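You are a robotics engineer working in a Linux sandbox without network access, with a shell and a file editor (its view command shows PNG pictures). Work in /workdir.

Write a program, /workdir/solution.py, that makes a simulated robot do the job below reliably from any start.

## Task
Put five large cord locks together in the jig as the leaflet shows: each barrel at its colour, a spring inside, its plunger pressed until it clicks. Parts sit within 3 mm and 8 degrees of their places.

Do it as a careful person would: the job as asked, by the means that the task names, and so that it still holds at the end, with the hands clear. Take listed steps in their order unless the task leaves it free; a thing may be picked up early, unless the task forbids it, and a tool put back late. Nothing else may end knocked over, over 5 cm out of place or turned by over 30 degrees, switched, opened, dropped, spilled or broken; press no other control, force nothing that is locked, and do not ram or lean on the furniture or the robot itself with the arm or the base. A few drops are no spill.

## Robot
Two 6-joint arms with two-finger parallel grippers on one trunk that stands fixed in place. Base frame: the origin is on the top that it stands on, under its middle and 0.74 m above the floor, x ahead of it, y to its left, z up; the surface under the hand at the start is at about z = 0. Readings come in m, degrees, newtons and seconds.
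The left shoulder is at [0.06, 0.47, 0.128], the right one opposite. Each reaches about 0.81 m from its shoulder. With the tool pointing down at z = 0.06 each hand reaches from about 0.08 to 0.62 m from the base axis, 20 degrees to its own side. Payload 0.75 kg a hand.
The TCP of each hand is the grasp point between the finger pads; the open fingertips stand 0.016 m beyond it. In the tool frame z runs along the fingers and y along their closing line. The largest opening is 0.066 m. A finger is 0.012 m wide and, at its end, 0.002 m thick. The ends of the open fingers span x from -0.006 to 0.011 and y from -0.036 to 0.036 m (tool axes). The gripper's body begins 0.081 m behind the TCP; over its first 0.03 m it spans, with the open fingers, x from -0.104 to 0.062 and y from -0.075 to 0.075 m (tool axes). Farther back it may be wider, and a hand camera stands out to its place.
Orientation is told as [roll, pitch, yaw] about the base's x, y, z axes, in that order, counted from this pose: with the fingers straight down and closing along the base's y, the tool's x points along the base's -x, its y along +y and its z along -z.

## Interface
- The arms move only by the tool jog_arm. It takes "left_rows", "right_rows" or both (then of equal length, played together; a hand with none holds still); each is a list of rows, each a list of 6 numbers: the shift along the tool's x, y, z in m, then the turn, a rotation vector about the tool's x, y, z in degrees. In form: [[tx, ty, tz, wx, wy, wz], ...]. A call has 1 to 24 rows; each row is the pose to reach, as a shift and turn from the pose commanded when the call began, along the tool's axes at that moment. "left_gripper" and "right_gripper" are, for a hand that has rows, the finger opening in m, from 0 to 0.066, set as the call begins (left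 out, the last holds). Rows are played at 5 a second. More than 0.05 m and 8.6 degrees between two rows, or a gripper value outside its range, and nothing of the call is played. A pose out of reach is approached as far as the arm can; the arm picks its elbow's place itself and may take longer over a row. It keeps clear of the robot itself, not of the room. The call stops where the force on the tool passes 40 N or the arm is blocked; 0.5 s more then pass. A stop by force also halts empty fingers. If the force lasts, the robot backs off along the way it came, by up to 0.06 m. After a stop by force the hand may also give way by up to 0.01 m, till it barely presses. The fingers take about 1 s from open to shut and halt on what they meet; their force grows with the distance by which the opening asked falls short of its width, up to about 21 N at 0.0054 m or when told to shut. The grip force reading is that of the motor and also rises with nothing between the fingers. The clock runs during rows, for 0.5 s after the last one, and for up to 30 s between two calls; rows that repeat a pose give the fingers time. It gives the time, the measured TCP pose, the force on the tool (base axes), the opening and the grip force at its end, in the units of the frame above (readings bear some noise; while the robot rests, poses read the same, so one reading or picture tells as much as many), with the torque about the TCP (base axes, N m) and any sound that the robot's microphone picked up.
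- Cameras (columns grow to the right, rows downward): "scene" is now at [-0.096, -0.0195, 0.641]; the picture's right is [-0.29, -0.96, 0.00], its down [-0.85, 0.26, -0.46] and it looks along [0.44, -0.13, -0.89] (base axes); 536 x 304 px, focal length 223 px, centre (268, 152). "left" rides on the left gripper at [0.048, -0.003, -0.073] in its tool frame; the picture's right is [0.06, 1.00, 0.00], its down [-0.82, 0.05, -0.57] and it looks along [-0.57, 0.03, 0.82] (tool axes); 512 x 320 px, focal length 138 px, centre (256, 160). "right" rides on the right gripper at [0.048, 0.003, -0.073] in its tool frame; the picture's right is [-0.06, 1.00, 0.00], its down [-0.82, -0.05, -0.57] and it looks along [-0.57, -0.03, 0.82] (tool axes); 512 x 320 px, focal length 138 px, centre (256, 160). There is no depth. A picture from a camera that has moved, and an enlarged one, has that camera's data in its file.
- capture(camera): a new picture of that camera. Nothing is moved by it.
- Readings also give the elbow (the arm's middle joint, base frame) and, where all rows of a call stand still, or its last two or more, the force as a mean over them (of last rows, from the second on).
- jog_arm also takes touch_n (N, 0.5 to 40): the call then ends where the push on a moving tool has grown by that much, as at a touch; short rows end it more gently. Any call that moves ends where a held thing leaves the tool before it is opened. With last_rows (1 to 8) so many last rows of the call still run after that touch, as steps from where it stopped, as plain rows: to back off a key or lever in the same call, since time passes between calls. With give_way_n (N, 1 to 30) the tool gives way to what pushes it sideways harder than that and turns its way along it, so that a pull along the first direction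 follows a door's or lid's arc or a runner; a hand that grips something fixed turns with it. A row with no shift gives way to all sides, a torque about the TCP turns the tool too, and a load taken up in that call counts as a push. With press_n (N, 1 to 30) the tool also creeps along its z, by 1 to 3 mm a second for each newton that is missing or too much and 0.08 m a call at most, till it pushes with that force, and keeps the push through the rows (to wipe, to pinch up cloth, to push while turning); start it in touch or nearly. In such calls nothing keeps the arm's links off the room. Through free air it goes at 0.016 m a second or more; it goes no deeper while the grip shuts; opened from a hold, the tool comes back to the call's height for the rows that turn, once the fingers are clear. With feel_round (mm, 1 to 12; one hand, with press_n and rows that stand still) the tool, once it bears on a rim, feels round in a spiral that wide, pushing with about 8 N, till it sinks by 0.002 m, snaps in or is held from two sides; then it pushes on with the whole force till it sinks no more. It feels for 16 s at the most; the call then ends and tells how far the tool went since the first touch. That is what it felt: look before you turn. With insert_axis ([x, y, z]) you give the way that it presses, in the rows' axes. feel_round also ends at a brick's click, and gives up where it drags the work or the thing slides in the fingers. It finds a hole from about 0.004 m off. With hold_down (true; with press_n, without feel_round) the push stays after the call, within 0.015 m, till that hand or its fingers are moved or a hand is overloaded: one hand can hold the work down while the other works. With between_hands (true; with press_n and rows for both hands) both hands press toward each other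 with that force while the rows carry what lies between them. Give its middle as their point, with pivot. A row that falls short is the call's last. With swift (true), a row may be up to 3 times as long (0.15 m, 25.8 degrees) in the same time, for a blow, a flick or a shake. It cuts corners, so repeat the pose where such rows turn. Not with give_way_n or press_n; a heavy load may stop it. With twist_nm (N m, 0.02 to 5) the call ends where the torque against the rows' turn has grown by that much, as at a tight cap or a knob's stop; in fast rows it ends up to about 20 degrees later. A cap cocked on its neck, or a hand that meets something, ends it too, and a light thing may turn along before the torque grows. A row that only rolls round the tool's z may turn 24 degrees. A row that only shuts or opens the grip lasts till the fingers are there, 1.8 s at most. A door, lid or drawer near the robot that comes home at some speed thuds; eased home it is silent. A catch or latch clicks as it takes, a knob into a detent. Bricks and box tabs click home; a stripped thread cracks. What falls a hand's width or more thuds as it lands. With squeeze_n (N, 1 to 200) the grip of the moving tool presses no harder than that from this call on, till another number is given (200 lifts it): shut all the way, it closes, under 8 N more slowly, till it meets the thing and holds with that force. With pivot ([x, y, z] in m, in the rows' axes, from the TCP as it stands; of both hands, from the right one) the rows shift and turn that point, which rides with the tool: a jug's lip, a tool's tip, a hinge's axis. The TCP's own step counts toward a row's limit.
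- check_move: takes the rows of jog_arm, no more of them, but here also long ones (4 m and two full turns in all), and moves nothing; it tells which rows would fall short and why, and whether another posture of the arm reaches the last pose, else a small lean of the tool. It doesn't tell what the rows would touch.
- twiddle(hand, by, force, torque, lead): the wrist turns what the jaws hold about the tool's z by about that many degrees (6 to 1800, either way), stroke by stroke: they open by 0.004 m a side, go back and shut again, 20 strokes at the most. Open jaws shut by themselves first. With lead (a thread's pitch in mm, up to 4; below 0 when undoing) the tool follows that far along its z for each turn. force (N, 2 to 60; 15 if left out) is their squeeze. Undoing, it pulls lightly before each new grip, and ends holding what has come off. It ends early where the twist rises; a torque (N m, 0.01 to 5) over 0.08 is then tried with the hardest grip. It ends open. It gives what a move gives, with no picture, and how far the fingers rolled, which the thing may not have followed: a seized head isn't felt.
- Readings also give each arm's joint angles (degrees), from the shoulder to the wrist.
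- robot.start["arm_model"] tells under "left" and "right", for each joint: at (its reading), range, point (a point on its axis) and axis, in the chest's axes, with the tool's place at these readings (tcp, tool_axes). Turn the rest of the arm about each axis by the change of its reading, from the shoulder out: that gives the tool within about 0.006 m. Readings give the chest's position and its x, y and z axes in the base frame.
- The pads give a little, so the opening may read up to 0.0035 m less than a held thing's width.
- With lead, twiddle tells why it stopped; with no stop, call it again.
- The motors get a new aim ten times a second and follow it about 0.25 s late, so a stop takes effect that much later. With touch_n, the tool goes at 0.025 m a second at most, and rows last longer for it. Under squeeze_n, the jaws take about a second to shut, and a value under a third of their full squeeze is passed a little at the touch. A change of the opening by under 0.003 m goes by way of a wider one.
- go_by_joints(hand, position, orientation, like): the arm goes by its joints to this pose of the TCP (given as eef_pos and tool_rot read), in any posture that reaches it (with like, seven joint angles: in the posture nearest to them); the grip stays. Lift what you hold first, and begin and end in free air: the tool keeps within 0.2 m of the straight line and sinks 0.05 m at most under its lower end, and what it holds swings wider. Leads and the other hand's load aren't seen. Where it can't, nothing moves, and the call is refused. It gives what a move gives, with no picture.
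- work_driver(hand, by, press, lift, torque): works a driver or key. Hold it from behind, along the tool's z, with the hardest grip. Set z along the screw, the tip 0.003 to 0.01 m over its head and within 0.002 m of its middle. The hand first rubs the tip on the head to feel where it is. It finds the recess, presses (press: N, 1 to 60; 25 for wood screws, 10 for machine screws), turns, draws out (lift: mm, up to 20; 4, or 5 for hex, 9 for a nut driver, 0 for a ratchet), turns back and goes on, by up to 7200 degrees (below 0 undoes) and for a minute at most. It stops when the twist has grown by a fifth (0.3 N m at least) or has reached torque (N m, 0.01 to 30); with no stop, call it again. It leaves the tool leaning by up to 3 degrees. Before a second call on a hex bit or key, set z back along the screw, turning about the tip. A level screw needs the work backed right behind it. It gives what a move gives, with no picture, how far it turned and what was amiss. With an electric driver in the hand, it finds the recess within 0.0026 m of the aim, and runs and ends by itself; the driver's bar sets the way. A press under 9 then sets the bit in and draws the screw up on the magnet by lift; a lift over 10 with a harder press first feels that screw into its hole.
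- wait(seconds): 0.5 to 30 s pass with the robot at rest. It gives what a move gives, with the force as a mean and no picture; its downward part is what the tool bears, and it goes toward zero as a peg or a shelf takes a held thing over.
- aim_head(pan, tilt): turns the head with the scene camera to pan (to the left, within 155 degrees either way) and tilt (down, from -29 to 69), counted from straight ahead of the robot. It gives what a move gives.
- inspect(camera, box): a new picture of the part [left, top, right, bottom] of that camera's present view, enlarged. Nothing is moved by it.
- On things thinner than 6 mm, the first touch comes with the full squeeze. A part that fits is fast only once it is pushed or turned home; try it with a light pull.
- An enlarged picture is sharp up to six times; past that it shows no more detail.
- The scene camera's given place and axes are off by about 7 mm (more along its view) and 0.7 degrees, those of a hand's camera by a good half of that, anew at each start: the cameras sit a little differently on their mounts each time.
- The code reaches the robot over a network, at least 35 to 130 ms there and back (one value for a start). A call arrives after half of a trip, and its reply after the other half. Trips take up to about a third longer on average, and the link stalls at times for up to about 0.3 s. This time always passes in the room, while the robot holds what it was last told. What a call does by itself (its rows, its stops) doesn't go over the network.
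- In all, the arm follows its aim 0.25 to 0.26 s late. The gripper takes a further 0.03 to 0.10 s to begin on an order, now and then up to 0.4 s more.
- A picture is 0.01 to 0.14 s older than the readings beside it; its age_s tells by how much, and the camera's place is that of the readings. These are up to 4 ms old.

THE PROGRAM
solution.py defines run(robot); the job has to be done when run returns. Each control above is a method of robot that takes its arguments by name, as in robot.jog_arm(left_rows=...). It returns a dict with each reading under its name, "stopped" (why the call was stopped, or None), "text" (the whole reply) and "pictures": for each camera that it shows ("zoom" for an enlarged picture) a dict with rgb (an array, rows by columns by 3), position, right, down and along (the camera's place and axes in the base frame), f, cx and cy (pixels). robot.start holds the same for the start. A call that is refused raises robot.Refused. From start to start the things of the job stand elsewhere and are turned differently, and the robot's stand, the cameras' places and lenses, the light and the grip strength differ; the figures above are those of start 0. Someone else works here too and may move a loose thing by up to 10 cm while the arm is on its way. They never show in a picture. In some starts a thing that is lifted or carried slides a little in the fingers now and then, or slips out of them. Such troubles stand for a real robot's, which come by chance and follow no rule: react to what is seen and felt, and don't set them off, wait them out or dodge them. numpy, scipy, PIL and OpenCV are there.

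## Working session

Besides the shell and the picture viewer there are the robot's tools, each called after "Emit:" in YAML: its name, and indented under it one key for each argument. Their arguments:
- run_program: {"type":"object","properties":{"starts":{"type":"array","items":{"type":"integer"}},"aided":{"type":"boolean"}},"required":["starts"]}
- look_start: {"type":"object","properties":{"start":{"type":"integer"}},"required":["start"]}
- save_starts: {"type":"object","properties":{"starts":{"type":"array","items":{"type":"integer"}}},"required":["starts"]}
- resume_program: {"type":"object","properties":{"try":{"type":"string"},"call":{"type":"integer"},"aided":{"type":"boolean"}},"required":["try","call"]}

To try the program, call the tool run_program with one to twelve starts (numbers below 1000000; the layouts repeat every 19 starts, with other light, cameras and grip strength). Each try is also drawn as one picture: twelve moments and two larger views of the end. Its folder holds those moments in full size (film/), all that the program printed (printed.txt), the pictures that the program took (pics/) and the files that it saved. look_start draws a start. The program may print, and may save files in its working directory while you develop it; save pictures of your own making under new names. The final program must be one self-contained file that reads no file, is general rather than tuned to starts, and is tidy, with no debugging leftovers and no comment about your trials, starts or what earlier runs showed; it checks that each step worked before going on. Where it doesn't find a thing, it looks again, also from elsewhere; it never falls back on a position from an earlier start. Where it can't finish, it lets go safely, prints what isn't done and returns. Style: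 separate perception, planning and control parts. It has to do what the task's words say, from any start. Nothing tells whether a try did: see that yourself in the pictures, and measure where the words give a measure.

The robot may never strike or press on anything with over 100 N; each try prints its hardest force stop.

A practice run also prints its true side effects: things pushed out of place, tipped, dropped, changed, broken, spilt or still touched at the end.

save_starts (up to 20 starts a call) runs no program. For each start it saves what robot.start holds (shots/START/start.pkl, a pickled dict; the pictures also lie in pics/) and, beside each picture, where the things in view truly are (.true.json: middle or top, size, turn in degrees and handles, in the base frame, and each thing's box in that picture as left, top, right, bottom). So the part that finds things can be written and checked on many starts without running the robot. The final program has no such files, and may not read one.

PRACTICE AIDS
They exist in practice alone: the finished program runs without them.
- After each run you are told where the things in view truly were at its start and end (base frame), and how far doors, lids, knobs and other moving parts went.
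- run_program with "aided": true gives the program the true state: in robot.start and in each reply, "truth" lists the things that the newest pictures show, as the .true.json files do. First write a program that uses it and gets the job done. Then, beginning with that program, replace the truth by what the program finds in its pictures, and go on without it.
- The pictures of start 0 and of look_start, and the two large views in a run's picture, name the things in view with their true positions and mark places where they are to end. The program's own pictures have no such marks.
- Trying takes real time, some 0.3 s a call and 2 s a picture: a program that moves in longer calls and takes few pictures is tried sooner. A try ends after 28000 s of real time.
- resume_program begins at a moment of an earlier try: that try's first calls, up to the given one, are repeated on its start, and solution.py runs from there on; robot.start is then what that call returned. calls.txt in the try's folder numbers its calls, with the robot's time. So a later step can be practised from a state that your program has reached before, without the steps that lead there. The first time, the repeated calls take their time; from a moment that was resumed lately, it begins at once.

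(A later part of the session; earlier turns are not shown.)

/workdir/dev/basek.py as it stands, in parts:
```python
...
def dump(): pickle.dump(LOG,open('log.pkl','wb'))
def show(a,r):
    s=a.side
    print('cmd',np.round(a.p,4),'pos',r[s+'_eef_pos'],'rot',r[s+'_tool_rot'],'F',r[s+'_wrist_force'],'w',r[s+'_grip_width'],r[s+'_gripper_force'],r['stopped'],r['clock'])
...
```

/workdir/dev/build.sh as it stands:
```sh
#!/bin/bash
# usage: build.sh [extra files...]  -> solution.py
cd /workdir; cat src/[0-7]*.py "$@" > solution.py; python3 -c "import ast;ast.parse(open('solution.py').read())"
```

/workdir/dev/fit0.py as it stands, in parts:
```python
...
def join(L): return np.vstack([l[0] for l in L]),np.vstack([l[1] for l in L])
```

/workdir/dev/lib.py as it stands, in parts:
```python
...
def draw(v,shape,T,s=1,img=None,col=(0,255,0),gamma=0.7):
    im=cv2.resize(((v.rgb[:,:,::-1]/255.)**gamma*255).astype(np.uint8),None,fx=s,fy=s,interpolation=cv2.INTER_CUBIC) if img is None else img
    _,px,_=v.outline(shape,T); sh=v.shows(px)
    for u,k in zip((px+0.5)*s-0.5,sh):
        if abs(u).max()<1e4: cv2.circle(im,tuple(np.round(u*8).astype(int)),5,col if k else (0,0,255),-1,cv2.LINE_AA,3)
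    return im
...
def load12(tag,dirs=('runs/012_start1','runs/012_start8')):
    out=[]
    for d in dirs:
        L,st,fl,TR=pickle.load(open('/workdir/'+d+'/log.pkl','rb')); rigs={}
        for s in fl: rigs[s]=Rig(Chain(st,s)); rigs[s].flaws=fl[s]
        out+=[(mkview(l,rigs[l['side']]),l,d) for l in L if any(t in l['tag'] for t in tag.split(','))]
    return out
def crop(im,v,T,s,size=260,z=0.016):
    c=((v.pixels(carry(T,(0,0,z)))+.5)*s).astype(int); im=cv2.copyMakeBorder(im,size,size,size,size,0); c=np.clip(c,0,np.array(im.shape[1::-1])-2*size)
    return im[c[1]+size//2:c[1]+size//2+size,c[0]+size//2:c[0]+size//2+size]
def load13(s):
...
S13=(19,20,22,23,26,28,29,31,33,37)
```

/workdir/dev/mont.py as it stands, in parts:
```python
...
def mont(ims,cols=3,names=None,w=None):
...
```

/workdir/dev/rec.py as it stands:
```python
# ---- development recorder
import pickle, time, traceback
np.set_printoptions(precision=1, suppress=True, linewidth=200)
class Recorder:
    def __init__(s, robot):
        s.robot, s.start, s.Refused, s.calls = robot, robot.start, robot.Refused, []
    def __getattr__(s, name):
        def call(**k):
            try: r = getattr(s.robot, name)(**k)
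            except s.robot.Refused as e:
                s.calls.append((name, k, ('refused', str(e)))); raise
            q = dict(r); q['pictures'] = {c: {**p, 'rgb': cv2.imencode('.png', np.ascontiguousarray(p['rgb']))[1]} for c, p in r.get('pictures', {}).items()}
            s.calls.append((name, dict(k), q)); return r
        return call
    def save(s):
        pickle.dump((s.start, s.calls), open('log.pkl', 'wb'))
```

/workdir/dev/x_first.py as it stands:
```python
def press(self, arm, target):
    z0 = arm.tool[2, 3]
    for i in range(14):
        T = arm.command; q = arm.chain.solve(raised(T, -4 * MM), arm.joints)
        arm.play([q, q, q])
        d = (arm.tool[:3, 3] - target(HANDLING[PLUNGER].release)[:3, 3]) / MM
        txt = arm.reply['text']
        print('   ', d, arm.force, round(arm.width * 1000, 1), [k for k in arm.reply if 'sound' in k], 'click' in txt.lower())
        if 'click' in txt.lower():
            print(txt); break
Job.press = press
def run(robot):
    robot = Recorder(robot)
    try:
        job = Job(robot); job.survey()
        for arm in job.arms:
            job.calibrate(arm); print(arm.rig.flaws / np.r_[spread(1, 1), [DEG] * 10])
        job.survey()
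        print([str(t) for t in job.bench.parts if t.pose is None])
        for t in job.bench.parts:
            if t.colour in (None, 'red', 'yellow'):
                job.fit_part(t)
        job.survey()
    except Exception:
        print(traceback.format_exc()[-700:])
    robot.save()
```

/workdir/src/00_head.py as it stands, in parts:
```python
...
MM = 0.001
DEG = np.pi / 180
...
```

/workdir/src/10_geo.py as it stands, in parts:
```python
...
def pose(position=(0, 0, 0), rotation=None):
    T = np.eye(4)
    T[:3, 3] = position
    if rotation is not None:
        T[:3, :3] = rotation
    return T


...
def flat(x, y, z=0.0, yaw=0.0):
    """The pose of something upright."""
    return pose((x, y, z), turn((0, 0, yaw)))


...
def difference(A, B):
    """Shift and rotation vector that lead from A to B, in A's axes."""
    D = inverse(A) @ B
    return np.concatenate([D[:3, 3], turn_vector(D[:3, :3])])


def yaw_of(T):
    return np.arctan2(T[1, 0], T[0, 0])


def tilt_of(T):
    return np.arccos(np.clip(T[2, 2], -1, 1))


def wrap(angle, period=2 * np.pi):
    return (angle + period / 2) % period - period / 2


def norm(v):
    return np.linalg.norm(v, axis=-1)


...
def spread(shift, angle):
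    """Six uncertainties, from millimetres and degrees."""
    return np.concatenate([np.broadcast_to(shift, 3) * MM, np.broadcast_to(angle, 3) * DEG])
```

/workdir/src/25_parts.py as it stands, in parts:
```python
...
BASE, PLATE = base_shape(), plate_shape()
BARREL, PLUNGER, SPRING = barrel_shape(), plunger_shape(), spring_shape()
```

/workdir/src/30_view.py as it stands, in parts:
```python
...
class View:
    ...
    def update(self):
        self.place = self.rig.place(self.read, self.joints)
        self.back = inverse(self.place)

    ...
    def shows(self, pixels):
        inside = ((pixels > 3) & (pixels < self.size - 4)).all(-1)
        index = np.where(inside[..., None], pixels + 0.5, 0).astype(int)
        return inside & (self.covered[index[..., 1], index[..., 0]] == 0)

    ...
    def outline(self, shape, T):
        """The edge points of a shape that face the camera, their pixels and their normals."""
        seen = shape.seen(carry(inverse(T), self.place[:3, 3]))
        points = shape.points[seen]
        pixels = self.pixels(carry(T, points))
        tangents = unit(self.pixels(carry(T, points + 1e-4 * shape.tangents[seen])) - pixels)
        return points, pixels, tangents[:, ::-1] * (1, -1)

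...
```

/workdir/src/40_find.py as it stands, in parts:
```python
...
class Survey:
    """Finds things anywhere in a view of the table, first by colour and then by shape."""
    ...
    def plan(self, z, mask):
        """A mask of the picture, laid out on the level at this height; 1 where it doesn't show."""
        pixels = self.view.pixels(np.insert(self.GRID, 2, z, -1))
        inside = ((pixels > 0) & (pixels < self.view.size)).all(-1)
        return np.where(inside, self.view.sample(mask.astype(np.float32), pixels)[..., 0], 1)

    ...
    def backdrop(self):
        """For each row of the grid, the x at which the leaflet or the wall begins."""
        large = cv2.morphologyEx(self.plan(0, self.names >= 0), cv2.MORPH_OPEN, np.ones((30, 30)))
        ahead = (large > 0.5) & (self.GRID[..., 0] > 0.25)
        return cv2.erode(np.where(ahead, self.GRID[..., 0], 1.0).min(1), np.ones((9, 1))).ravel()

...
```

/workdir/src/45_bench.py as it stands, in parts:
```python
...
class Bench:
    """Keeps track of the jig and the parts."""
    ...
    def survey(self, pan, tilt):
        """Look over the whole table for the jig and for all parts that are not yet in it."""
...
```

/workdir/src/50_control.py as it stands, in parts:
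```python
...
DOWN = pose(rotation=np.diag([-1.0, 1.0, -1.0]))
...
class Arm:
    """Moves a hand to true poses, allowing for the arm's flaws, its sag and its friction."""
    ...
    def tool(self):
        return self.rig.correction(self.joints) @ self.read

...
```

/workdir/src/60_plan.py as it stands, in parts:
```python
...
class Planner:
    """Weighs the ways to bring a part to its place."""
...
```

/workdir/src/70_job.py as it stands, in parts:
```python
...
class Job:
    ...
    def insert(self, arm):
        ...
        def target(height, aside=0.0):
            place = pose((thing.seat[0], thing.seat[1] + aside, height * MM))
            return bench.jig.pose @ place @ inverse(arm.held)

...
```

```bash
cd /workdir; cat > dev/det1.py <<'E'
exec(open('/workdir/dev/lib.py').read())
ims=[];names=[]
P0=Survey.parts
def parts(self,c,shapes):
    r=P0(self,c,shapes); Q.update({id(f.pose):f.quality for f in r}); return r
Survey.parts=parts
for s in (S13 if len(sys.argv)<2 else map(int,sys.argv[1:])):
    Q={};t0=time.time(); v,TR=load13(s); B=Bench(None,[]); v.rig=B.rig; panorama=lambda *a:v
    B.survey(0,60); o=[]; es=[]; v.covered[:]=0
    for p in [B.jig]+B.parts:
        nm={SPRING:'large coil spring',BASE:'jig base',PLATE:'nest plate'}.get(p.shape,f'{p.colour} lock {p.shape.name}')
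        if p.pose is None: o.append('MISSING '+str(p)); continue
        t=min(TR,key=lambda t:norm(p.pose[:2,3]-t['centre'][:2])); d=p.pose[:2,3]-t['centre'][:2]
        if t['name']!=nm or norm(d)>.025:
            o.append(f"WRONG {p.shape.name} {Q[id(p.pose)]:.2f} {p.pose[:2,3]} {t['name']} {norm(d):.3f}"); ims.append(crop(draw(v,p.shape,p.pose,2),v,p.pose,2,200)); names.append(f'{s} {p.shape.name}')
        else: es.append(np.r_[d/MM,0 if p.shape is SPRING else wrap(yaw_of(p.pose)/DEG-t['yaw'],180 if p.colour else 360)])
    print(s,round(time.time()-t0,1),o,np.std(es,0),round(min(Q.values()),2),sum('spring' in t['name'] for t in TR))
if ims: cv2.imwrite('dev/m.png',mont(ims,6,names))
E
python3 dev/det1.py 19 20 22 26 29 31 33
```

```text
19 12.9 ['MISSING spring for the white lock', 'WRONG plunger 0.74 [ 0.1  -0.24] blue lock plunger 0.069'] [1.75 1.69 1.96] 0.45 5
20 12.7 ['WRONG spring 0.75 [0.47 0.01] large coil spring 0.052'] [1.1  1.21 1.67] 0.59 4
22 14.1 ['WRONG plunger 0.79 [ 0.37 -0.16] red lock plunger 0.063'] [1.76 0.75 1.87] 0.53 5
26 15.0 ['WRONG spring 0.77 [0.45 0.26] large coil spring 0.070', 'WRONG spring 0.79 [0.42 0.25] large coil spring 0.070', 'WRONG spring 0.78 [0.48 0.24] large coil spring 0.061'] [1.08 0.88 1.81] 0.57 2
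29 15.7 ['WRONG spring 0.74 [0.5 0. ] large coil spring 0.042'] [1.5  1.27 2.38] 0.62 4
31 21.7 ['WRONG spring 0.61 [0.45 0.38] blue lock barrel 0.055', 'WRONG spring 0.71 [0.48 0.34] blue lock barrel 0.099', 'WRONG spring 0.74 [0.46 0.26] jig base 0.124', 'WRONG spring 0.66 [0.42 0.26] jig base 0.080', 'WRONG spring 0.68 [0.48 0.22] jig base 0.140'] [1.86 1.62 2.07] 0.58 0
33 15.5 ['WRONG plunger 0.80 [ 0.19 -0.17] blue lock plunger 0.067'] [1.64 1.03 2.13] 0.54 5
```

View /workdir/dev/m.png

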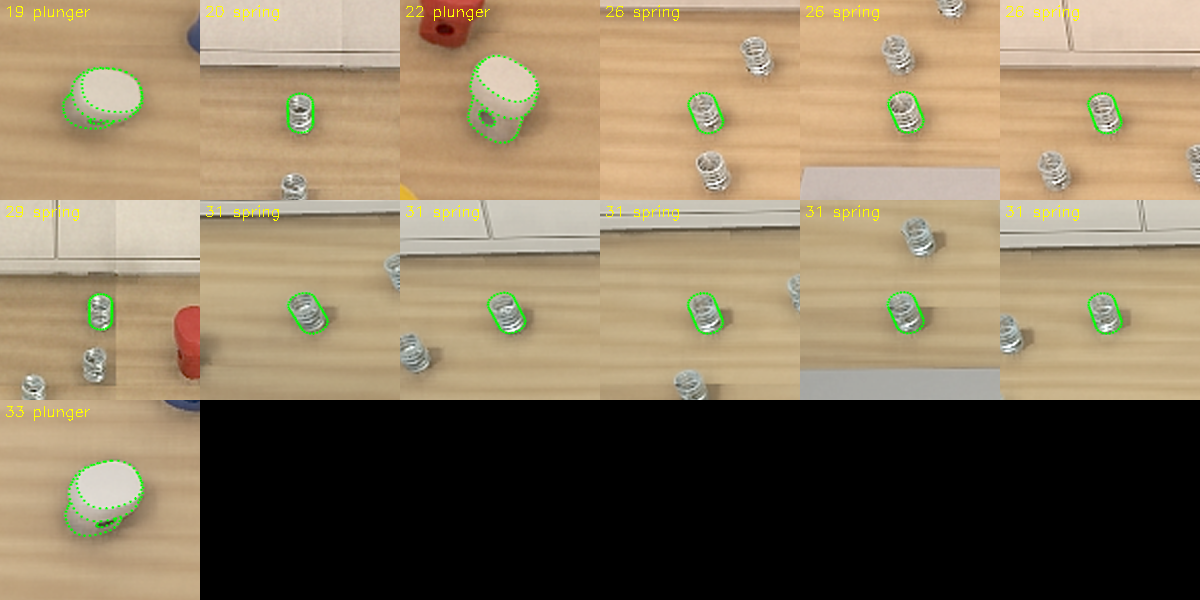

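```bash
cd /workdir; python3 - <<'E'
def sub(f,a,b):
    s=open(f).read(); assert s.count(a)==1,(f,a,s.count(a)); open(f,'w').write(s.replace(a,b))
sub('src/40_find.py',"        large = cv2.morphologyEx(self.plan(0, self.names >= 0), cv2.MORPH_OPEN, np.ones((30, 30)))\n",
"        filled = cv2.morphologyEx(self.plan(0, self.names >= 0), cv2.MORPH_CLOSE, np.ones((3, 3)))\n        large = cv2.morphologyEx(cv2.medianBlur(filled, 5), cv2.MORPH_OPEN, np.ones((25, 25)))\n")
E
dev/build.sh dev/rec.py dev/x_first.py
```

```text
(no output)
```

Emit:
run_program:
  starts: [1]
  aided: true

```text
start 1: the program ran to its end; ended at 70 s after 35 calls; force stops 0; side effects: none; picture: runs/014_start1/film.png
truly, at the start (base frame, m): jig base middle [0.34, 0.005, 0.019], turned -90.0 degrees; nest plate middle [0.156, -0.019, 0.007], turned -94.0 degrees; red lock barrel middle [0.261, 0.274, 0.016], turned -126.0 degrees; large coil spring middle [0.347, 0.175, 0.008], turned 13.0 degrees; yellow lock barrel middle [0.208, 0.136, 0.016], turned 124.0 degrees; green lock barrel middle [0.38, 0.314, 0.016], turned 140.0 degrees; large coil spring middle [0.461, -0.05, 0.008], turned 12.0 degrees; blue lock barrel middle [0.356, 0.213, 0.016], turned -160.0 degrees; large coil spring middle [0.422, 0.013, 0.008], turned -102.0 degrees; white lock barrel middle [0.442, 0.177, 0.016], turned 127.0 degrees; large coil spring middle [0.419, -0.074, 0.008], turned 141.0 degrees; red lock plunger middle [0.417, -0.227, 0.016], turned -150.0 degrees; yellow lock plunger middle [0.381, -0.273, 0.016], turned -41.0 degrees; green lock plunger middle [0.291, -0.255, 0.016], turned 162.0 degrees; blue lock plunger middle [0.275, -0.315, 0.016], turned 94.0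 degrees; white lock plunger middle [0.409, -0.148, 0.016], turned -145.0 degrees
truly, at the end (base frame, m): jig base middle [0.34, 0.005, 0.019], turned -90.0 degrees; nest plate middle [0.156, -0.019, 0.007], turned -94.0 degrees; red lock barrel middle [0.261, 0.274, 0.016], turned -126.0 degrees; yellow lock barrel middle [0.208, 0.136, 0.016], turned 124.0 degrees; green lock barrel middle [0.38, 0.314, 0.016], turned 140.0 degrees; large coil spring middle [0.461, -0.05, 0.008], turned 12.0 degrees; blue lock barrel middle [0.356, 0.213, 0.016], turned -160.0 degrees; large coil spring middle [0.422, 0.013, 0.008], turned -102.0 degrees; white lock barrel middle [0.442, 0.177, 0.016], turned 127.0 degrees; large coil spring middle [0.419, -0.074, 0.008], turned 141.0 degrees; red lock plunger middle [0.417, -0.227, 0.016], turned -150.0 degrees; yellow lock plunger middle [0.381, -0.273, 0.016], turned -41.0 degrees; green lock plunger middle [0.291, -0.255, 0.016], turned 162.0 degrees; blue lock plunger middle [0.275, -0.315, 0.016], turned 94.0 degrees; white lock plunger middle [0.409, -0.148, 0.016], turned -145.0 degrees; idler gear middle [0.33, -0.515, 0.005], turned -90.0 degrees
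Traceback (most recent call last):
  File "solution.py", line 1431, in run
    job.calibrate(arm); print(arm.rig.flaws / np.r_[spread(1, 1), [DEG] * 10])
    ~~~~~~~~~~~~~^^^^^
  File "solution.py", line 1300, in calibrate
    thing.pose = bench.calibration.pose_of(thing.landmark)
                 ^^^^^^^^^^^^^^^^^^^^^^^^^
AttributeError: 'Calibration' object has no attribute 'pose_of'
```

```bash
cd /workdir; python3 - <<'E'
def sub(f,a,b):
    s=open(f).read(); assert s.count(a)==1,(f,a,s.count(a)); open(f,'w').write(s.replace(a,b))
sub('src/70_job.py',"            thing.pose = bench.calibration.pose_of(thing.landmark)\n","            x, y, yaw = bench.calibration.landmarks[thing.landmark]\n            thing.pose = flat(x, y, 0, yaw)\n")
E
cat >> dev/rec.py <<'E'
FITS = []
def _overlay(v, shape, T):
    im = ((v.rgb[:, :, ::-1] / 255.) ** 0.8 * 255).astype(np.uint8).copy()
    _, px, _ = v.outline(shape, T)
    for u, k in zip(px, v.shows(px)):
        if abs(u).max() < 1e4: cv2.circle(im, tuple(np.round(u * 8).astype(int)), 4, (0, 255, 0) if k else (0, 0, 255), -1, cv2.LINE_AA, 3)
    return im
_search = search
def search(view, shape, starts, reach, slack, *a, **k):
    f = _search(view, shape, starts, reach, slack, *a, **k)
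    if view.joints is not None:
        d = difference(starts[0 if len(starts) == 3 else len(starts) // 2], f.pose) / spread(1, 1)
        FITS.append(dict(call=len(REC.calls), name=shape.name, q=f.quality, d=d, pose=f.pose, jpg=cv2.imencode('.jpg', _overlay(view, shape, f.pose))[1]))
    return f
def _save(s):
    pickle.dump((s.start, s.calls, FITS, NOTES), open('log.pkl', 'wb'))
Recorder.save = _save
NOTES = []
def note(*a): NOTES.append((len(REC.calls), ' '.join(str(x) for x in a)))
_land = Arm.land
def land(self, target, run=0.0, **o):
    _land(self, target, run, **o); d = difference(target, self.tool)
    note('land', self.side[0], (self.tool[:3, 3] - target[:3, 3]) / MM, d[3:] / DEG, 'q', np.round(self.joints / DEG))
Arm.land = land
_glide = Arm.glide
def glide(self, target, *a, **o):
    _glide(self, target, *a, **o); d = difference(target, self.tool)
    note('glide', self.side[0], (self.tool[:3, 3] - target[:3, 3]) / MM, d[3:] / DEG, 'F', self.force, 'w', round(self.width / MM, 1))
Arm.glide = glide
_plan = Planner.plan
def plan(self, thing):
    p = _plan(self, thing)
    note('PLAN', thing, p.arm.side, 'cost', round(p.cost, 1), 'lean', round(tilt_of(p.grip @ DOWN) / DEG), 'at', p.start[:2, 3] / MM, '' if p.spot is None else ('spot', p.spot[:2, 3] / MM)); return p
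Planner.plan = plan
def record(robot):
    global REC
    REC = Recorder(robot); return REC
E
sed -i 's/robot = Recorder(robot)/robot = record(robot)/' dev/x_first.py
cat > dev/show.py <<'E'
# usage: show.py run [from to]   prints the log;  show.py run from to pics -> montage of the fits
import sys,pickle,glob,cv2,numpy as np
sys.path.insert(0,'/workdir/dev'); from mont import mont
np.set_printoptions(precision=1,suppress=True,linewidth=200)
d=sorted(glob.glob(f'/workdir/runs/*{sys.argv[1]}'))[-1]
start,calls,fits,notes=pickle.load(open(d+'/log.pkl','rb'))
a,b=(int(sys.argv[2]),int(sys.argv[3])) if len(sys.argv)>3 else (0,9999)
if len(sys.argv)>4:
    F=[f for f in fits if a<=f['call']<=b and (sys.argv[4]=='pics' or f['name'] in sys.argv[4])]
    s=0.75 if len(F)>9 else 1
    cv2.imwrite('/workdir/dev/m.png',mont([cv2.resize(cv2.imdecode(f['jpg'],1),None,fx=s,fy=s,interpolation=cv2.INTER_AREA) for f in F],4 if s<1 else 3,[f"{f['call']} {f['name']} {f['q']:.2f}" for f in F]))
else:
    L=[(c,1,t) for c,t in notes]+[(f['call'],0,f"  fit {f['name']} {f['q']:.2f} {f['d']}") for f in fits]
    for c,_,t in sorted(L,key=lambda l:l[:2]):
        if a<=c<=b: print(c,' '.join(t.split()).replace('[ ','[').replace(' ]',']'))
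E
dev/build.sh dev/rec.py dev/x_first.py
```

```text
(no output)
```

Emit:
run_program:
  starts: [1]
  aided: true

```text
start 1: the program ran to its end; ended at 204 s after 110 calls; force stops 0; side effects: none; picture: runs/015_start1/film.png
truly, at the start (base frame, m): jig base middle [0.34, 0.005, 0.019], turned -90.0 degrees; nest plate middle [0.156, -0.019, 0.007], turned -94.0 degrees; red lock barrel middle [0.261, 0.274, 0.016], turned -126.0 degrees; large coil spring middle [0.347, 0.175, 0.008], turned 13.0 degrees; yellow lock barrel middle [0.208, 0.136, 0.016], turned 124.0 degrees; green lock barrel middle [0.38, 0.314, 0.016], turned 140.0 degrees; large coil spring middle [0.461, -0.05, 0.008], turned 12.0 degrees; blue lock barrel middle [0.356, 0.213, 0.016], turned -160.0 degrees; large coil spring middle [0.422, 0.013, 0.008], turned -102.0 degrees; white lock barrel middle [0.442, 0.177, 0.016], turned 127.0 degrees; large coil spring middle [0.419, -0.074, 0.008], turned 141.0 degrees; red lock plunger middle [0.417, -0.227, 0.016], turned -150.0 degrees; yellow lock plunger middle [0.381, -0.273, 0.016], turned -41.0 degrees; green lock plunger middle [0.291, -0.255, 0.016], turned 162.0 degrees; blue lock plunger middle [0.275, -0.315, 0.016], turned 94.0 degrees; white lock plunger middle [0.409, -0.148, 0.016], turned -145.0 degrees
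truly, at the end (base frame, m): jig base middle [0.34, 0.005, 0.019], turned -90.0 degrees; nest plate middle [0.288, 0.007, 0.018], turned -90.0 degrees; red lock barrel middle [0.261, 0.274, 0.016], turned -126.0 degrees; yellow lock barrel middle [0.208, 0.136, 0.016], turned 124.0 degrees; green lock barrel middle [0.38, 0.314, 0.016], turned 140.0 degrees; blue lock barrel middle [0.356, 0.213, 0.016], turned -160.0 degrees; large coil spring middle [0.422, 0.013, 0.008], turned -102.0 degrees; white lock barrel middle [0.442, 0.177, 0.016], turned 127.0 degrees; large coil spring middle [0.419, -0.074, 0.008], turned 141.0 degrees; red lock plunger middle [0.417, -0.227, 0.016], turned -150.0 degrees; yellow lock plunger middle [0.381, -0.273, 0.016], turned -41.0 degrees; green lock plunger middle [0.291, -0.255, 0.016], turned 162.0 degrees; blue lock plunger middle [0.275, -0.315, 0.016], turned 94.0 degrees; white lock plunger middle [0.409, -0.148, 0.016], turned -145.0 degrees; idler gear middle [0.33, -0.515, 0.005], turned -90.0 degrees; large gear middle [0.27, -0.6, 0.018], turned -90.0 degrees
[-0.6  5.6  0.   0.7  0.1 -0.4 -1.1  0.3  0.   1.5  3.5 -1.9 -0.  -1.6  0.5 -1.8]
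[ 2.5 -0.4  8.9 -0.1  0.4 -0.2  0.7 -0.6  1.  -1.3  0.8 -1.2  0.2  0.   2.4 -0.5]
[]
nest plate short [ 2.  -3.5 23.6] [-2.3  1.3 30.6]
   then [ 1.1 -4.1  0.9] [-4.1  5.7 25.5]
Traceback (most recent call last):
  File "solution.py", line 1474, in run
    job.fit_part(t)
    ~~~~~~~~~~~~^^^
  File "solution.py", line 1394, in fit_part
    self.pick(plan.arm, thing, plan.grip)
    ~~~~~~~~~^^^^^^^^^^^^^^^^^^^^^^^^^^^^
  File "solution.py", line 1323, in pick
    raise Trouble(f"the hand doesn't come to rest over the {thing}")
<run_path>.Trouble: the hand doesn't come to rest over the red barrel
```

```bash
cd /workdir; python3 dev/show.py start1; python3 dev/show.py start1 55 110 pics
```

```text
19 land l [-1. 2.5 -5.8] [0.1 0.7 -0.1] q [79. 34. 62. 0. 84. 0.]
20 fit fingers 0.98 [3.2 -1.3 2.5 -0.3 0.1 0.5]
21 fit nest plate 0.80 [22.1 -2.9 2. 2.9 -2.9 0.7]
22 land l [-0.3 0.6 -2.6] [0.4 0.3 -0.1] q [75. 23. 79. 12. 67. -58.]
23 fit nest plate 0.74 [-2. -2.7 -2. -2.7 -0.5 0.3]
25 land l [-1. 0.7 -5.7] [-0.6 0.4 0.] q [53. 29. 71. 11. 67. 42.]
26 fit base 0.83 [3.4 4.9 -1.9 1.5 -0.1 -0.5]
28 land l [0.8 0.3 -3.5] [0.6 0.1 0.] q [70. 26. 76. 21. 73. -113.]
29 fit nest plate 0.83 [-7.9 -5.4 1.7 1.2 0.1 0.6]
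31 land l [-0.5 1. -5.5] [-1. -0.1 -0.2] q [52. 38. 57. 10. 83. 92.]
32 fit base 0.95 [1.3 1. -1.2 0.8 0.3 0.1]
34 land l [-0.9 0.2 -0.5] [-0.1 0.3 -0.2] q [106. -12. 141. -87. 32. 104.]
35 fit nest plate 0.79 [-3.7 0.5 -7.6 -0.9 1.6 0.]
39 land r [-1.3 0. -5.6] [0.3 0.6 -0.1] q [79. 26. 75. -0. 79. 0.]
40 fit fingers 0.98 [5.5 -3.8 -7.1 0. 0.3 0.4]
41 fit nest plate 0.83 [-8.5 -0.8 1.3 0.5 1.3 -2.5]
42 land r [0.4 -0.4 -1.7] [0.3 0.1 -0.2] q [88. -1. 118. -26. 37. 80.]
43 fit nest plate 0.81 [1.5 1.9 -2.1 -0.8 -0.3 -0.6]
44 land r [-3.4 -0.5 -7.2] [-0.4 0.7 -0.2] q [67. 33. 66. -11. 71. -38.]
45 fit base 0.80 [-0.2 -0.4 -2.2 -0.1 0.4 0.2]
47 land r [-1.6 0.1 -1.3] [0.3 0.1 -0.1] q [100. -4. 127. -51. 42. 162.]
48 fit nest plate 0.80 [-0.3 0.2 -0.6 -0. 0. 0.1]
50 land r [-1.9 0.6 -5.2] [-0.4 -0.1 -0.2] q [68. 42. 50. -11. 87. -90.]
51 fit base 0.79 [1.3 -1. 1.1 -0.6 0.2 -0.]
52 land r [-1.3 0.4 -2.5] [-0.1 0.7 -0.2] q [65. 6. 108. 29. 48. -31.]
53 fit nest plate 0.79 [0.3 -1.4 0.4 -0.4 0.1 -0.1]
69 PLAN nest plate left cost 2.3 lean 0 at [147.3 -20.5]
70 land l [1.4 3.1 -5.4] [0.1 1.1 -0.1] q [81. 31. 69. -2. 77. -12.]
71 fit nest plate 0.78 [0.2 0.2 0.9 0.4 0.6 0.1]
72 land l [-0.1 1.8 -2.7] [0.2 0.4 0.] q [81. 35. 75. -2. 67. -11.]
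73 land l [-0.7 -0.3 -0.9] [-0.3 0.3 0.] q [81. 35. 75. -2. 67. -11.]
74 fit nest plate 0.78 [0.4 -0.3 0.1 -0.2 -0. 1.1]
75 glide l [-0.1 -0.3 -0.4] [0.4 -0.1 0.] F [0.1 -2.2 2.7] w 60.0
77 glide l [-0.3 4.7 -20.2] [0.6 2.6 -0.] F [0.3 -1.2 -6.6] w 46.7
78 fit nest plate 0.89 [0.6 -1.7 -0. -0.2 -1.4 0.1]
79 land l [-3.6 2. -12.9] [0.7 1.5 -0.1] q [56. 56. 24. -3. 99. -33.]
80 fit nest plate 0.87 [-0.2 -0.1 -0. 0.2 0. -0.]
81 fit base 0.75 [5.4 -1.3 -4.3 -0.3 0.1 0.3]
82 land l [-2.9 -1.8 0.1] [-0. 0.6 0.1] q [62. 45. 53. -2. 81. -27.]
83 land l [-1.7 -1.4 -0.] [0.1 -0.5 -0.3] q [62. 44. 54. -2. 79. -27.]
84 land l [2.5 2.6 -0.] [0. 0.1 0.6] q [61. 44. 54. -2. 80. -28.]
85 land l [0.8 1.7 0.] [-0.2 0.4 -0.3] q [61. 44. 54. -2. 80. -27.]
86 land l [0.1 -0.3 -0.] [0.1 0.1 0.3] q [61. 45. 53. -2. 80. -28.]
87 glide l [2. -3.5 23.6] [-0.9 -1.8 0.1] F [-2.3 1.3 30.6] w 46.7
88 glide l [1.1 -4.1 3.9] [-0.4 -1.5 -0.2] F [-4.1 5.7 25.5] w 43.0
90 glide l [-5.4 15.9 -54.5] [0.8 1.5 -0.1] F [0.1 -0.5 -4.3] w 60.0
90 PLAN red barrel left cost 0.0 lean 0 at [250.3 273.9]
91 land l [-2.7 6.7 -24.] [-4.1 -2. 0.2] q [46. -13. 133. 0. 52. -85.]
92 fit barrel 0.81 [1. 0.6 0.1 -0. 0.4 5.6]
93 land l [-0.3 3.4 -24.3] [-3.8 -2.2 0.2] q [47. -5. 137. -0. 40. -78.]
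94 land l [6.6 -4.4 5.1] [-4.8 -0.1 -1.1] q [48. -7. 133. -4. 46. -73.]
95 land l [6. -7.9 -2.8] [-3. -1. 0.5] q [48. -5. 132. -2. 46. -76.]
96 land l [7.6 -8.6 -1.9] [-3. -0.7 0.] q [48. -5. 132. -2. 46. -75.]
97 land l [8.4 -9.3 0.1] [-3.7 -0.8 0.2] q [48. -5. 132. -2. 46. -76.]
98 fit barrel 0.78 [-0.1 -0.1 0. -0. -0. -0.9]
99 land l [7.5 -9.7 1.5] [-3.8 -0.8 0.1] q [48. -6. 132. -2. 46. -76.]
100 land l [8.7 -7.8 -1.3] [-3. -0.8 -0.2] q [48. -5. 132. -2. 47. -77.]
101 land l [8.6 -9. 1.2] [-3.7 -0.6 -0.1] q [48. -6. 132. -2. 46. -76.]
102 land l [8.4 -8.8 -0.1] [-3.5 -0.7 -0.1] q [48. -5. 132. -2. 46. -76.]
103 land l [8.2 -8.3 0.2] [-3.6 -0.7 0.] q [48. -6. 132. -2. 46. -76.]
104 fit barrel 0.80 [0.1 -0.2 0.3 0.1 -0. -0.3]
105 land l [7.6 -8.3 -1.1] [-3.5 -0.8 0.2] q [48. -6. 132. -2. 46. -77.]
106 land l [7.6 -7.6 -1.3] [-3.6 -0.6 -0.3] q [48. -6. 132. -2. 46. -76.]
107 land l [7. -7.8 -2.3] [-3.4 -0.7 0.1] q [48. -6. 132. -2. 46. -77.]
108 land l [6.7 -7. -1.4] [-3.1 -0.6 0.1] q [48. -6. 132. -2. 46. -77.]
109 land l [6.7 -8.3 -0.8] [-3.4 -0.8 0.3] q [48. -6. 132. -2. 46. -77.]
110 fit barrel 0.80 [0. 0.1 0.1 -0. 0. 0.1]
```

View /workdir/dev/m.png

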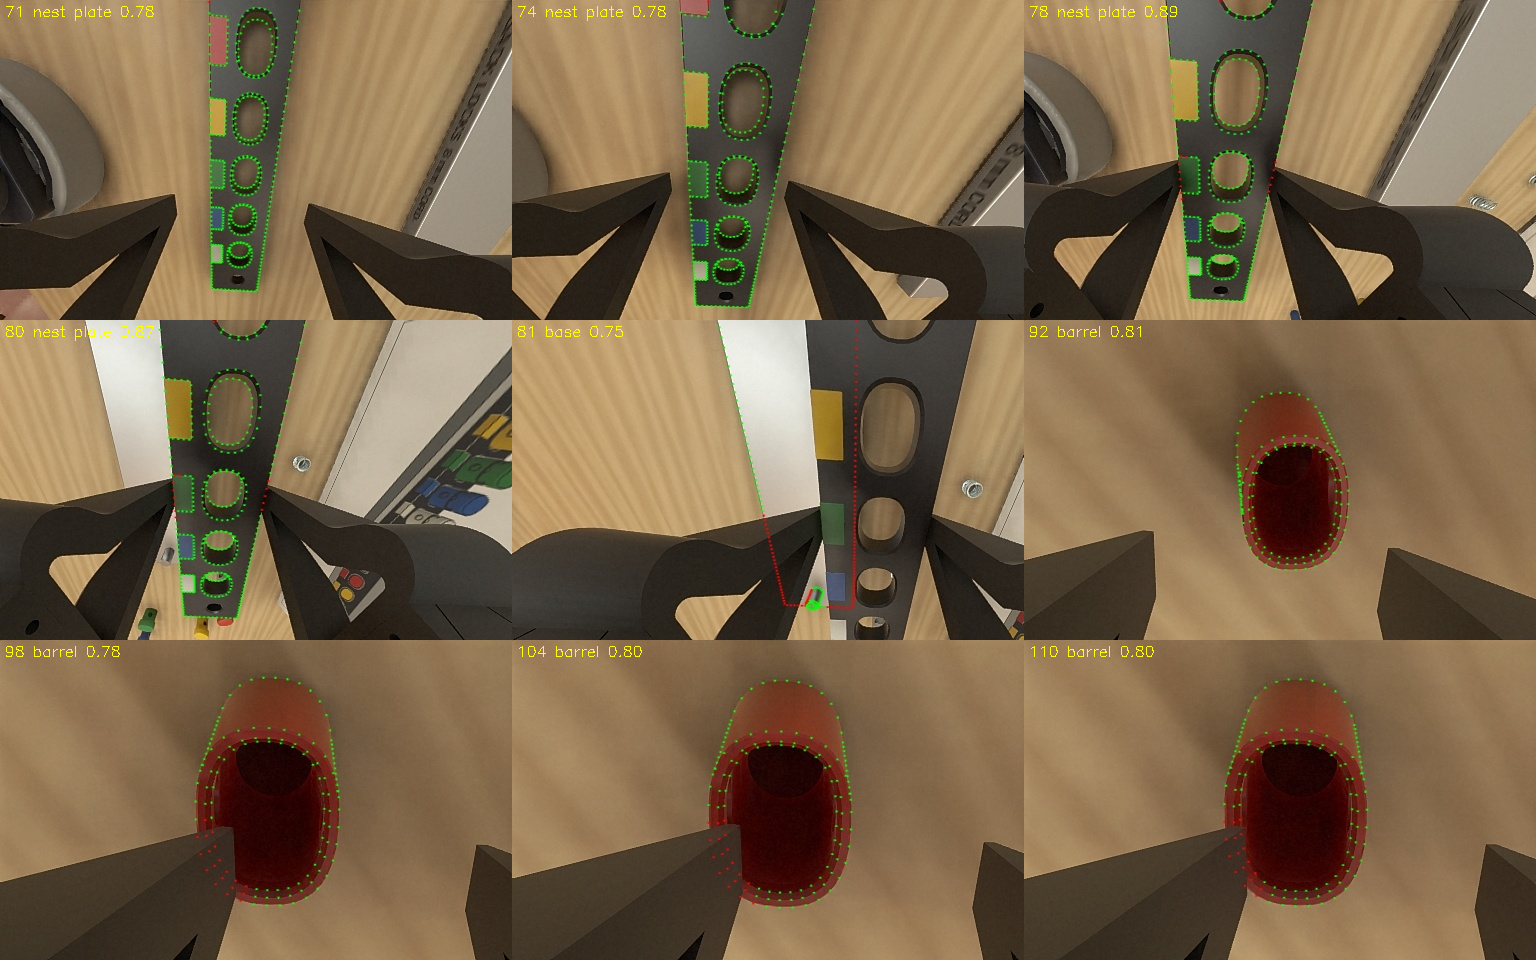

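```bash
cd /workdir; python3 - <<'E'
import pickle
s,c,f,n=pickle.load(open('runs/015_start1/log.pkl','rb'))
for i in (76,87,88,89,90): print(i,c[i-1][0],len(c[i-1][1].get('left_rows',[])),c[i-1][1]['left_rows'][-1],c[i-1][2]['stopped'],'|',c[i-1][2]['text'].split('right_eef')[0].replace('\n',' ')[:900])
print(c[86][2]['text'][-400:]); print([k for k in c[86][2]])
print([t for t in c[79][2]['truth'] if 'plate' in t['name'] or 'base' in t['name']])
print([t for t in c[85][2]['truth'] if 'plate' in t['name'] or 'base' in t['name']])
E
```

```text
76 jog_arm 6 [0.0, -0.0, 0.0, -0.0, -0.0, -0.0] None | clock: 150.3 left_eef_pos: [0.1454, -0.0361, 0.0214] left_tool_rot: [1.9, -2.9, -93.3] left_wrist_force: [0.1, -3.9, 7.0] left_mean force: [0.6, -2.79, 6.36] left_moment: [0.4, 0.07, -0.01] left_grip_width: 0.0467 left_gripper_force: 25.9 left_joint angles: [80.9, 36.1, 0.0, 76.3, -1.4, 64.5, -11.8] left_elbow: [0.096, 0.2481, 0.335] 
87 jog_arm 7 [0.000523, -0.001829, 0.023578, -0.103376, -0.028598, -0.187247] None | clock: 167.3 left_eef_pos: [0.3338, -0.019, 0.0588] left_tool_rot: [3.3, -2.8, -89.0] left_wrist_force: [-2.3, 1.3, 30.6] left_moment: [0.59, 0.35, -0.02] left_grip_width: 0.0467 left_gripper_force: 25.8 left_joint angles: [61.3, 43.6, 0.0, 55.2, -1.7, 77.2, -27.3] left_elbow: [0.18, 0.2511, 0.3039] 
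88 jog_arm 8 [0.004967, -0.00422, 0.026785, 0.848488, 1.841955, 0.01111] None | clock: 170.0 left_eef_pos: [0.3328, -0.0197, 0.036] left_tool_rot: [2.8, -2.5, -88.7] left_wrist_force: [-4.1, 5.7, 25.5] left_moment: [0.12, 0.53, 0.06] left_grip_width: 0.043 left_gripper_force: 25.4 left_joint angles: [61.4, 45.2, 0.0, 56.7, -1.4, 74.6, -27.0] left_elbow: [0.182, 0.2461, 0.2972] 
89 jog_arm 6 [0.0, -0.0, 0.0, -0.0, -0.0, -0.0] None | clock: 171.8 left_eef_pos: [0.3316, -0.0208, 0.0364] left_tool_rot: [2.8, -2.6, -88.7] left_wrist_force: [-0.3, 0.5, 0.4] left_mean force: [1.83, -4.66, 2.74] left_moment: [-0.07, 0.03, 0.03] left_grip_width: 0.06 left_gripper_force: 0.0 left_joint angles: [61.5, 45.1, 0.0, 56.7, -1.4, 74.5, -26.9] left_elbow: [0.182, 0.2461, 0.2972] left hand out of reach, approached as far as the arm can: row 1 (row 1: the arm can't take that pose from this posture; short by 0.0 m and 5.0 degrees) 
90 jog_arm 7 [-0.002874, 0.003701, -0.071478, 0.02746, 0.167183, -0.469686] None | clock: 173.8 left_eef_pos: [0.3265, -0.0046, 0.0539] left_tool_rot: [2.1, -1.1, -88.5] left_wrist_force: [0.1, -0.5, -4.3] left_moment: [-0.18, -0.05, -0.04] left_grip_width: 0.06 left_gripper_force: 0.0 left_joint angles: [61.2, 41.6, 0.0, 59.8, -1.4, 76.7, -27.0] left_elbow: [0.1769, 0.2559, 0.3131] 
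3, 0.5, 0.4]
right_moment: [0.02, -0.02, 0.01]
right_grip_width: 0.066
right_gripper_force: 0.0
right_joint angles: [-0.8, -39.0, 0.0, 118.9, 1.5, 99.3, 0.9]
right_elbow: [-0.0822, -0.4681, 0.3992]
left joints allow a turn about the tool's z of: [140.0, -200.0]
chest position: [0.0002, 0.0001, 0.128]
chest axes: [[1.0, 0.0, 0.0003], [0.0, 1.0, 0.0], [-0.0003, 0.0, 1.0]]
head pan, tilt: [0.1, 60.1]
['stopped', 'text', 'clock', 'left_eef_pos', 'left_tool_rot', 'left_wrist_force', 'left_moment', 'left_grip_width', 'left_gripper_force', 'left_joint angles', 'left_elbow', 'right_eef_pos', 'right_tool_rot', 'right_wrist_force', 'right_moment', 'right_grip_width', 'right_gripper_force', 'right_joint angles', 'right_elbow', "left joints allow a turn about the tool's z of", 'chest position', 'chest axes', 'head pan, tilt', 'truth', 'pictures']
[{'name': 'jig base', 'centre': [0.34, 0.005, 0.019], 'size': [0.25, 0.075, 0.038], 'yaw': -90.0, 'tilt': 0, 'foot_top_z': [0.0, 0.038]}, {'name': 'nest plate', 'centre': [0.393, 0.009, 0.084], 'size': [0.234, 0.047, 0.014], 'yaw': -90.0, 'tilt': 1, 'foot_top_z': [0.075, 0.094]}]
[{'name': 'jig base', 'centre': [0.34, 0.005, 0.019], 'size': [0.25, 0.075, 0.038], 'yaw': -90.0, 'tilt': 0, 'foot_top_z': [0.0, 0.038]}, {'name': 'nest plate', 'centre': [0.337, 0.0, 0.045], 'size': [0.234, 0.047, 0.014], 'yaw': -90.0, 'tilt': 0, 'foot_top_z': [0.038, 0.052]}]
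```

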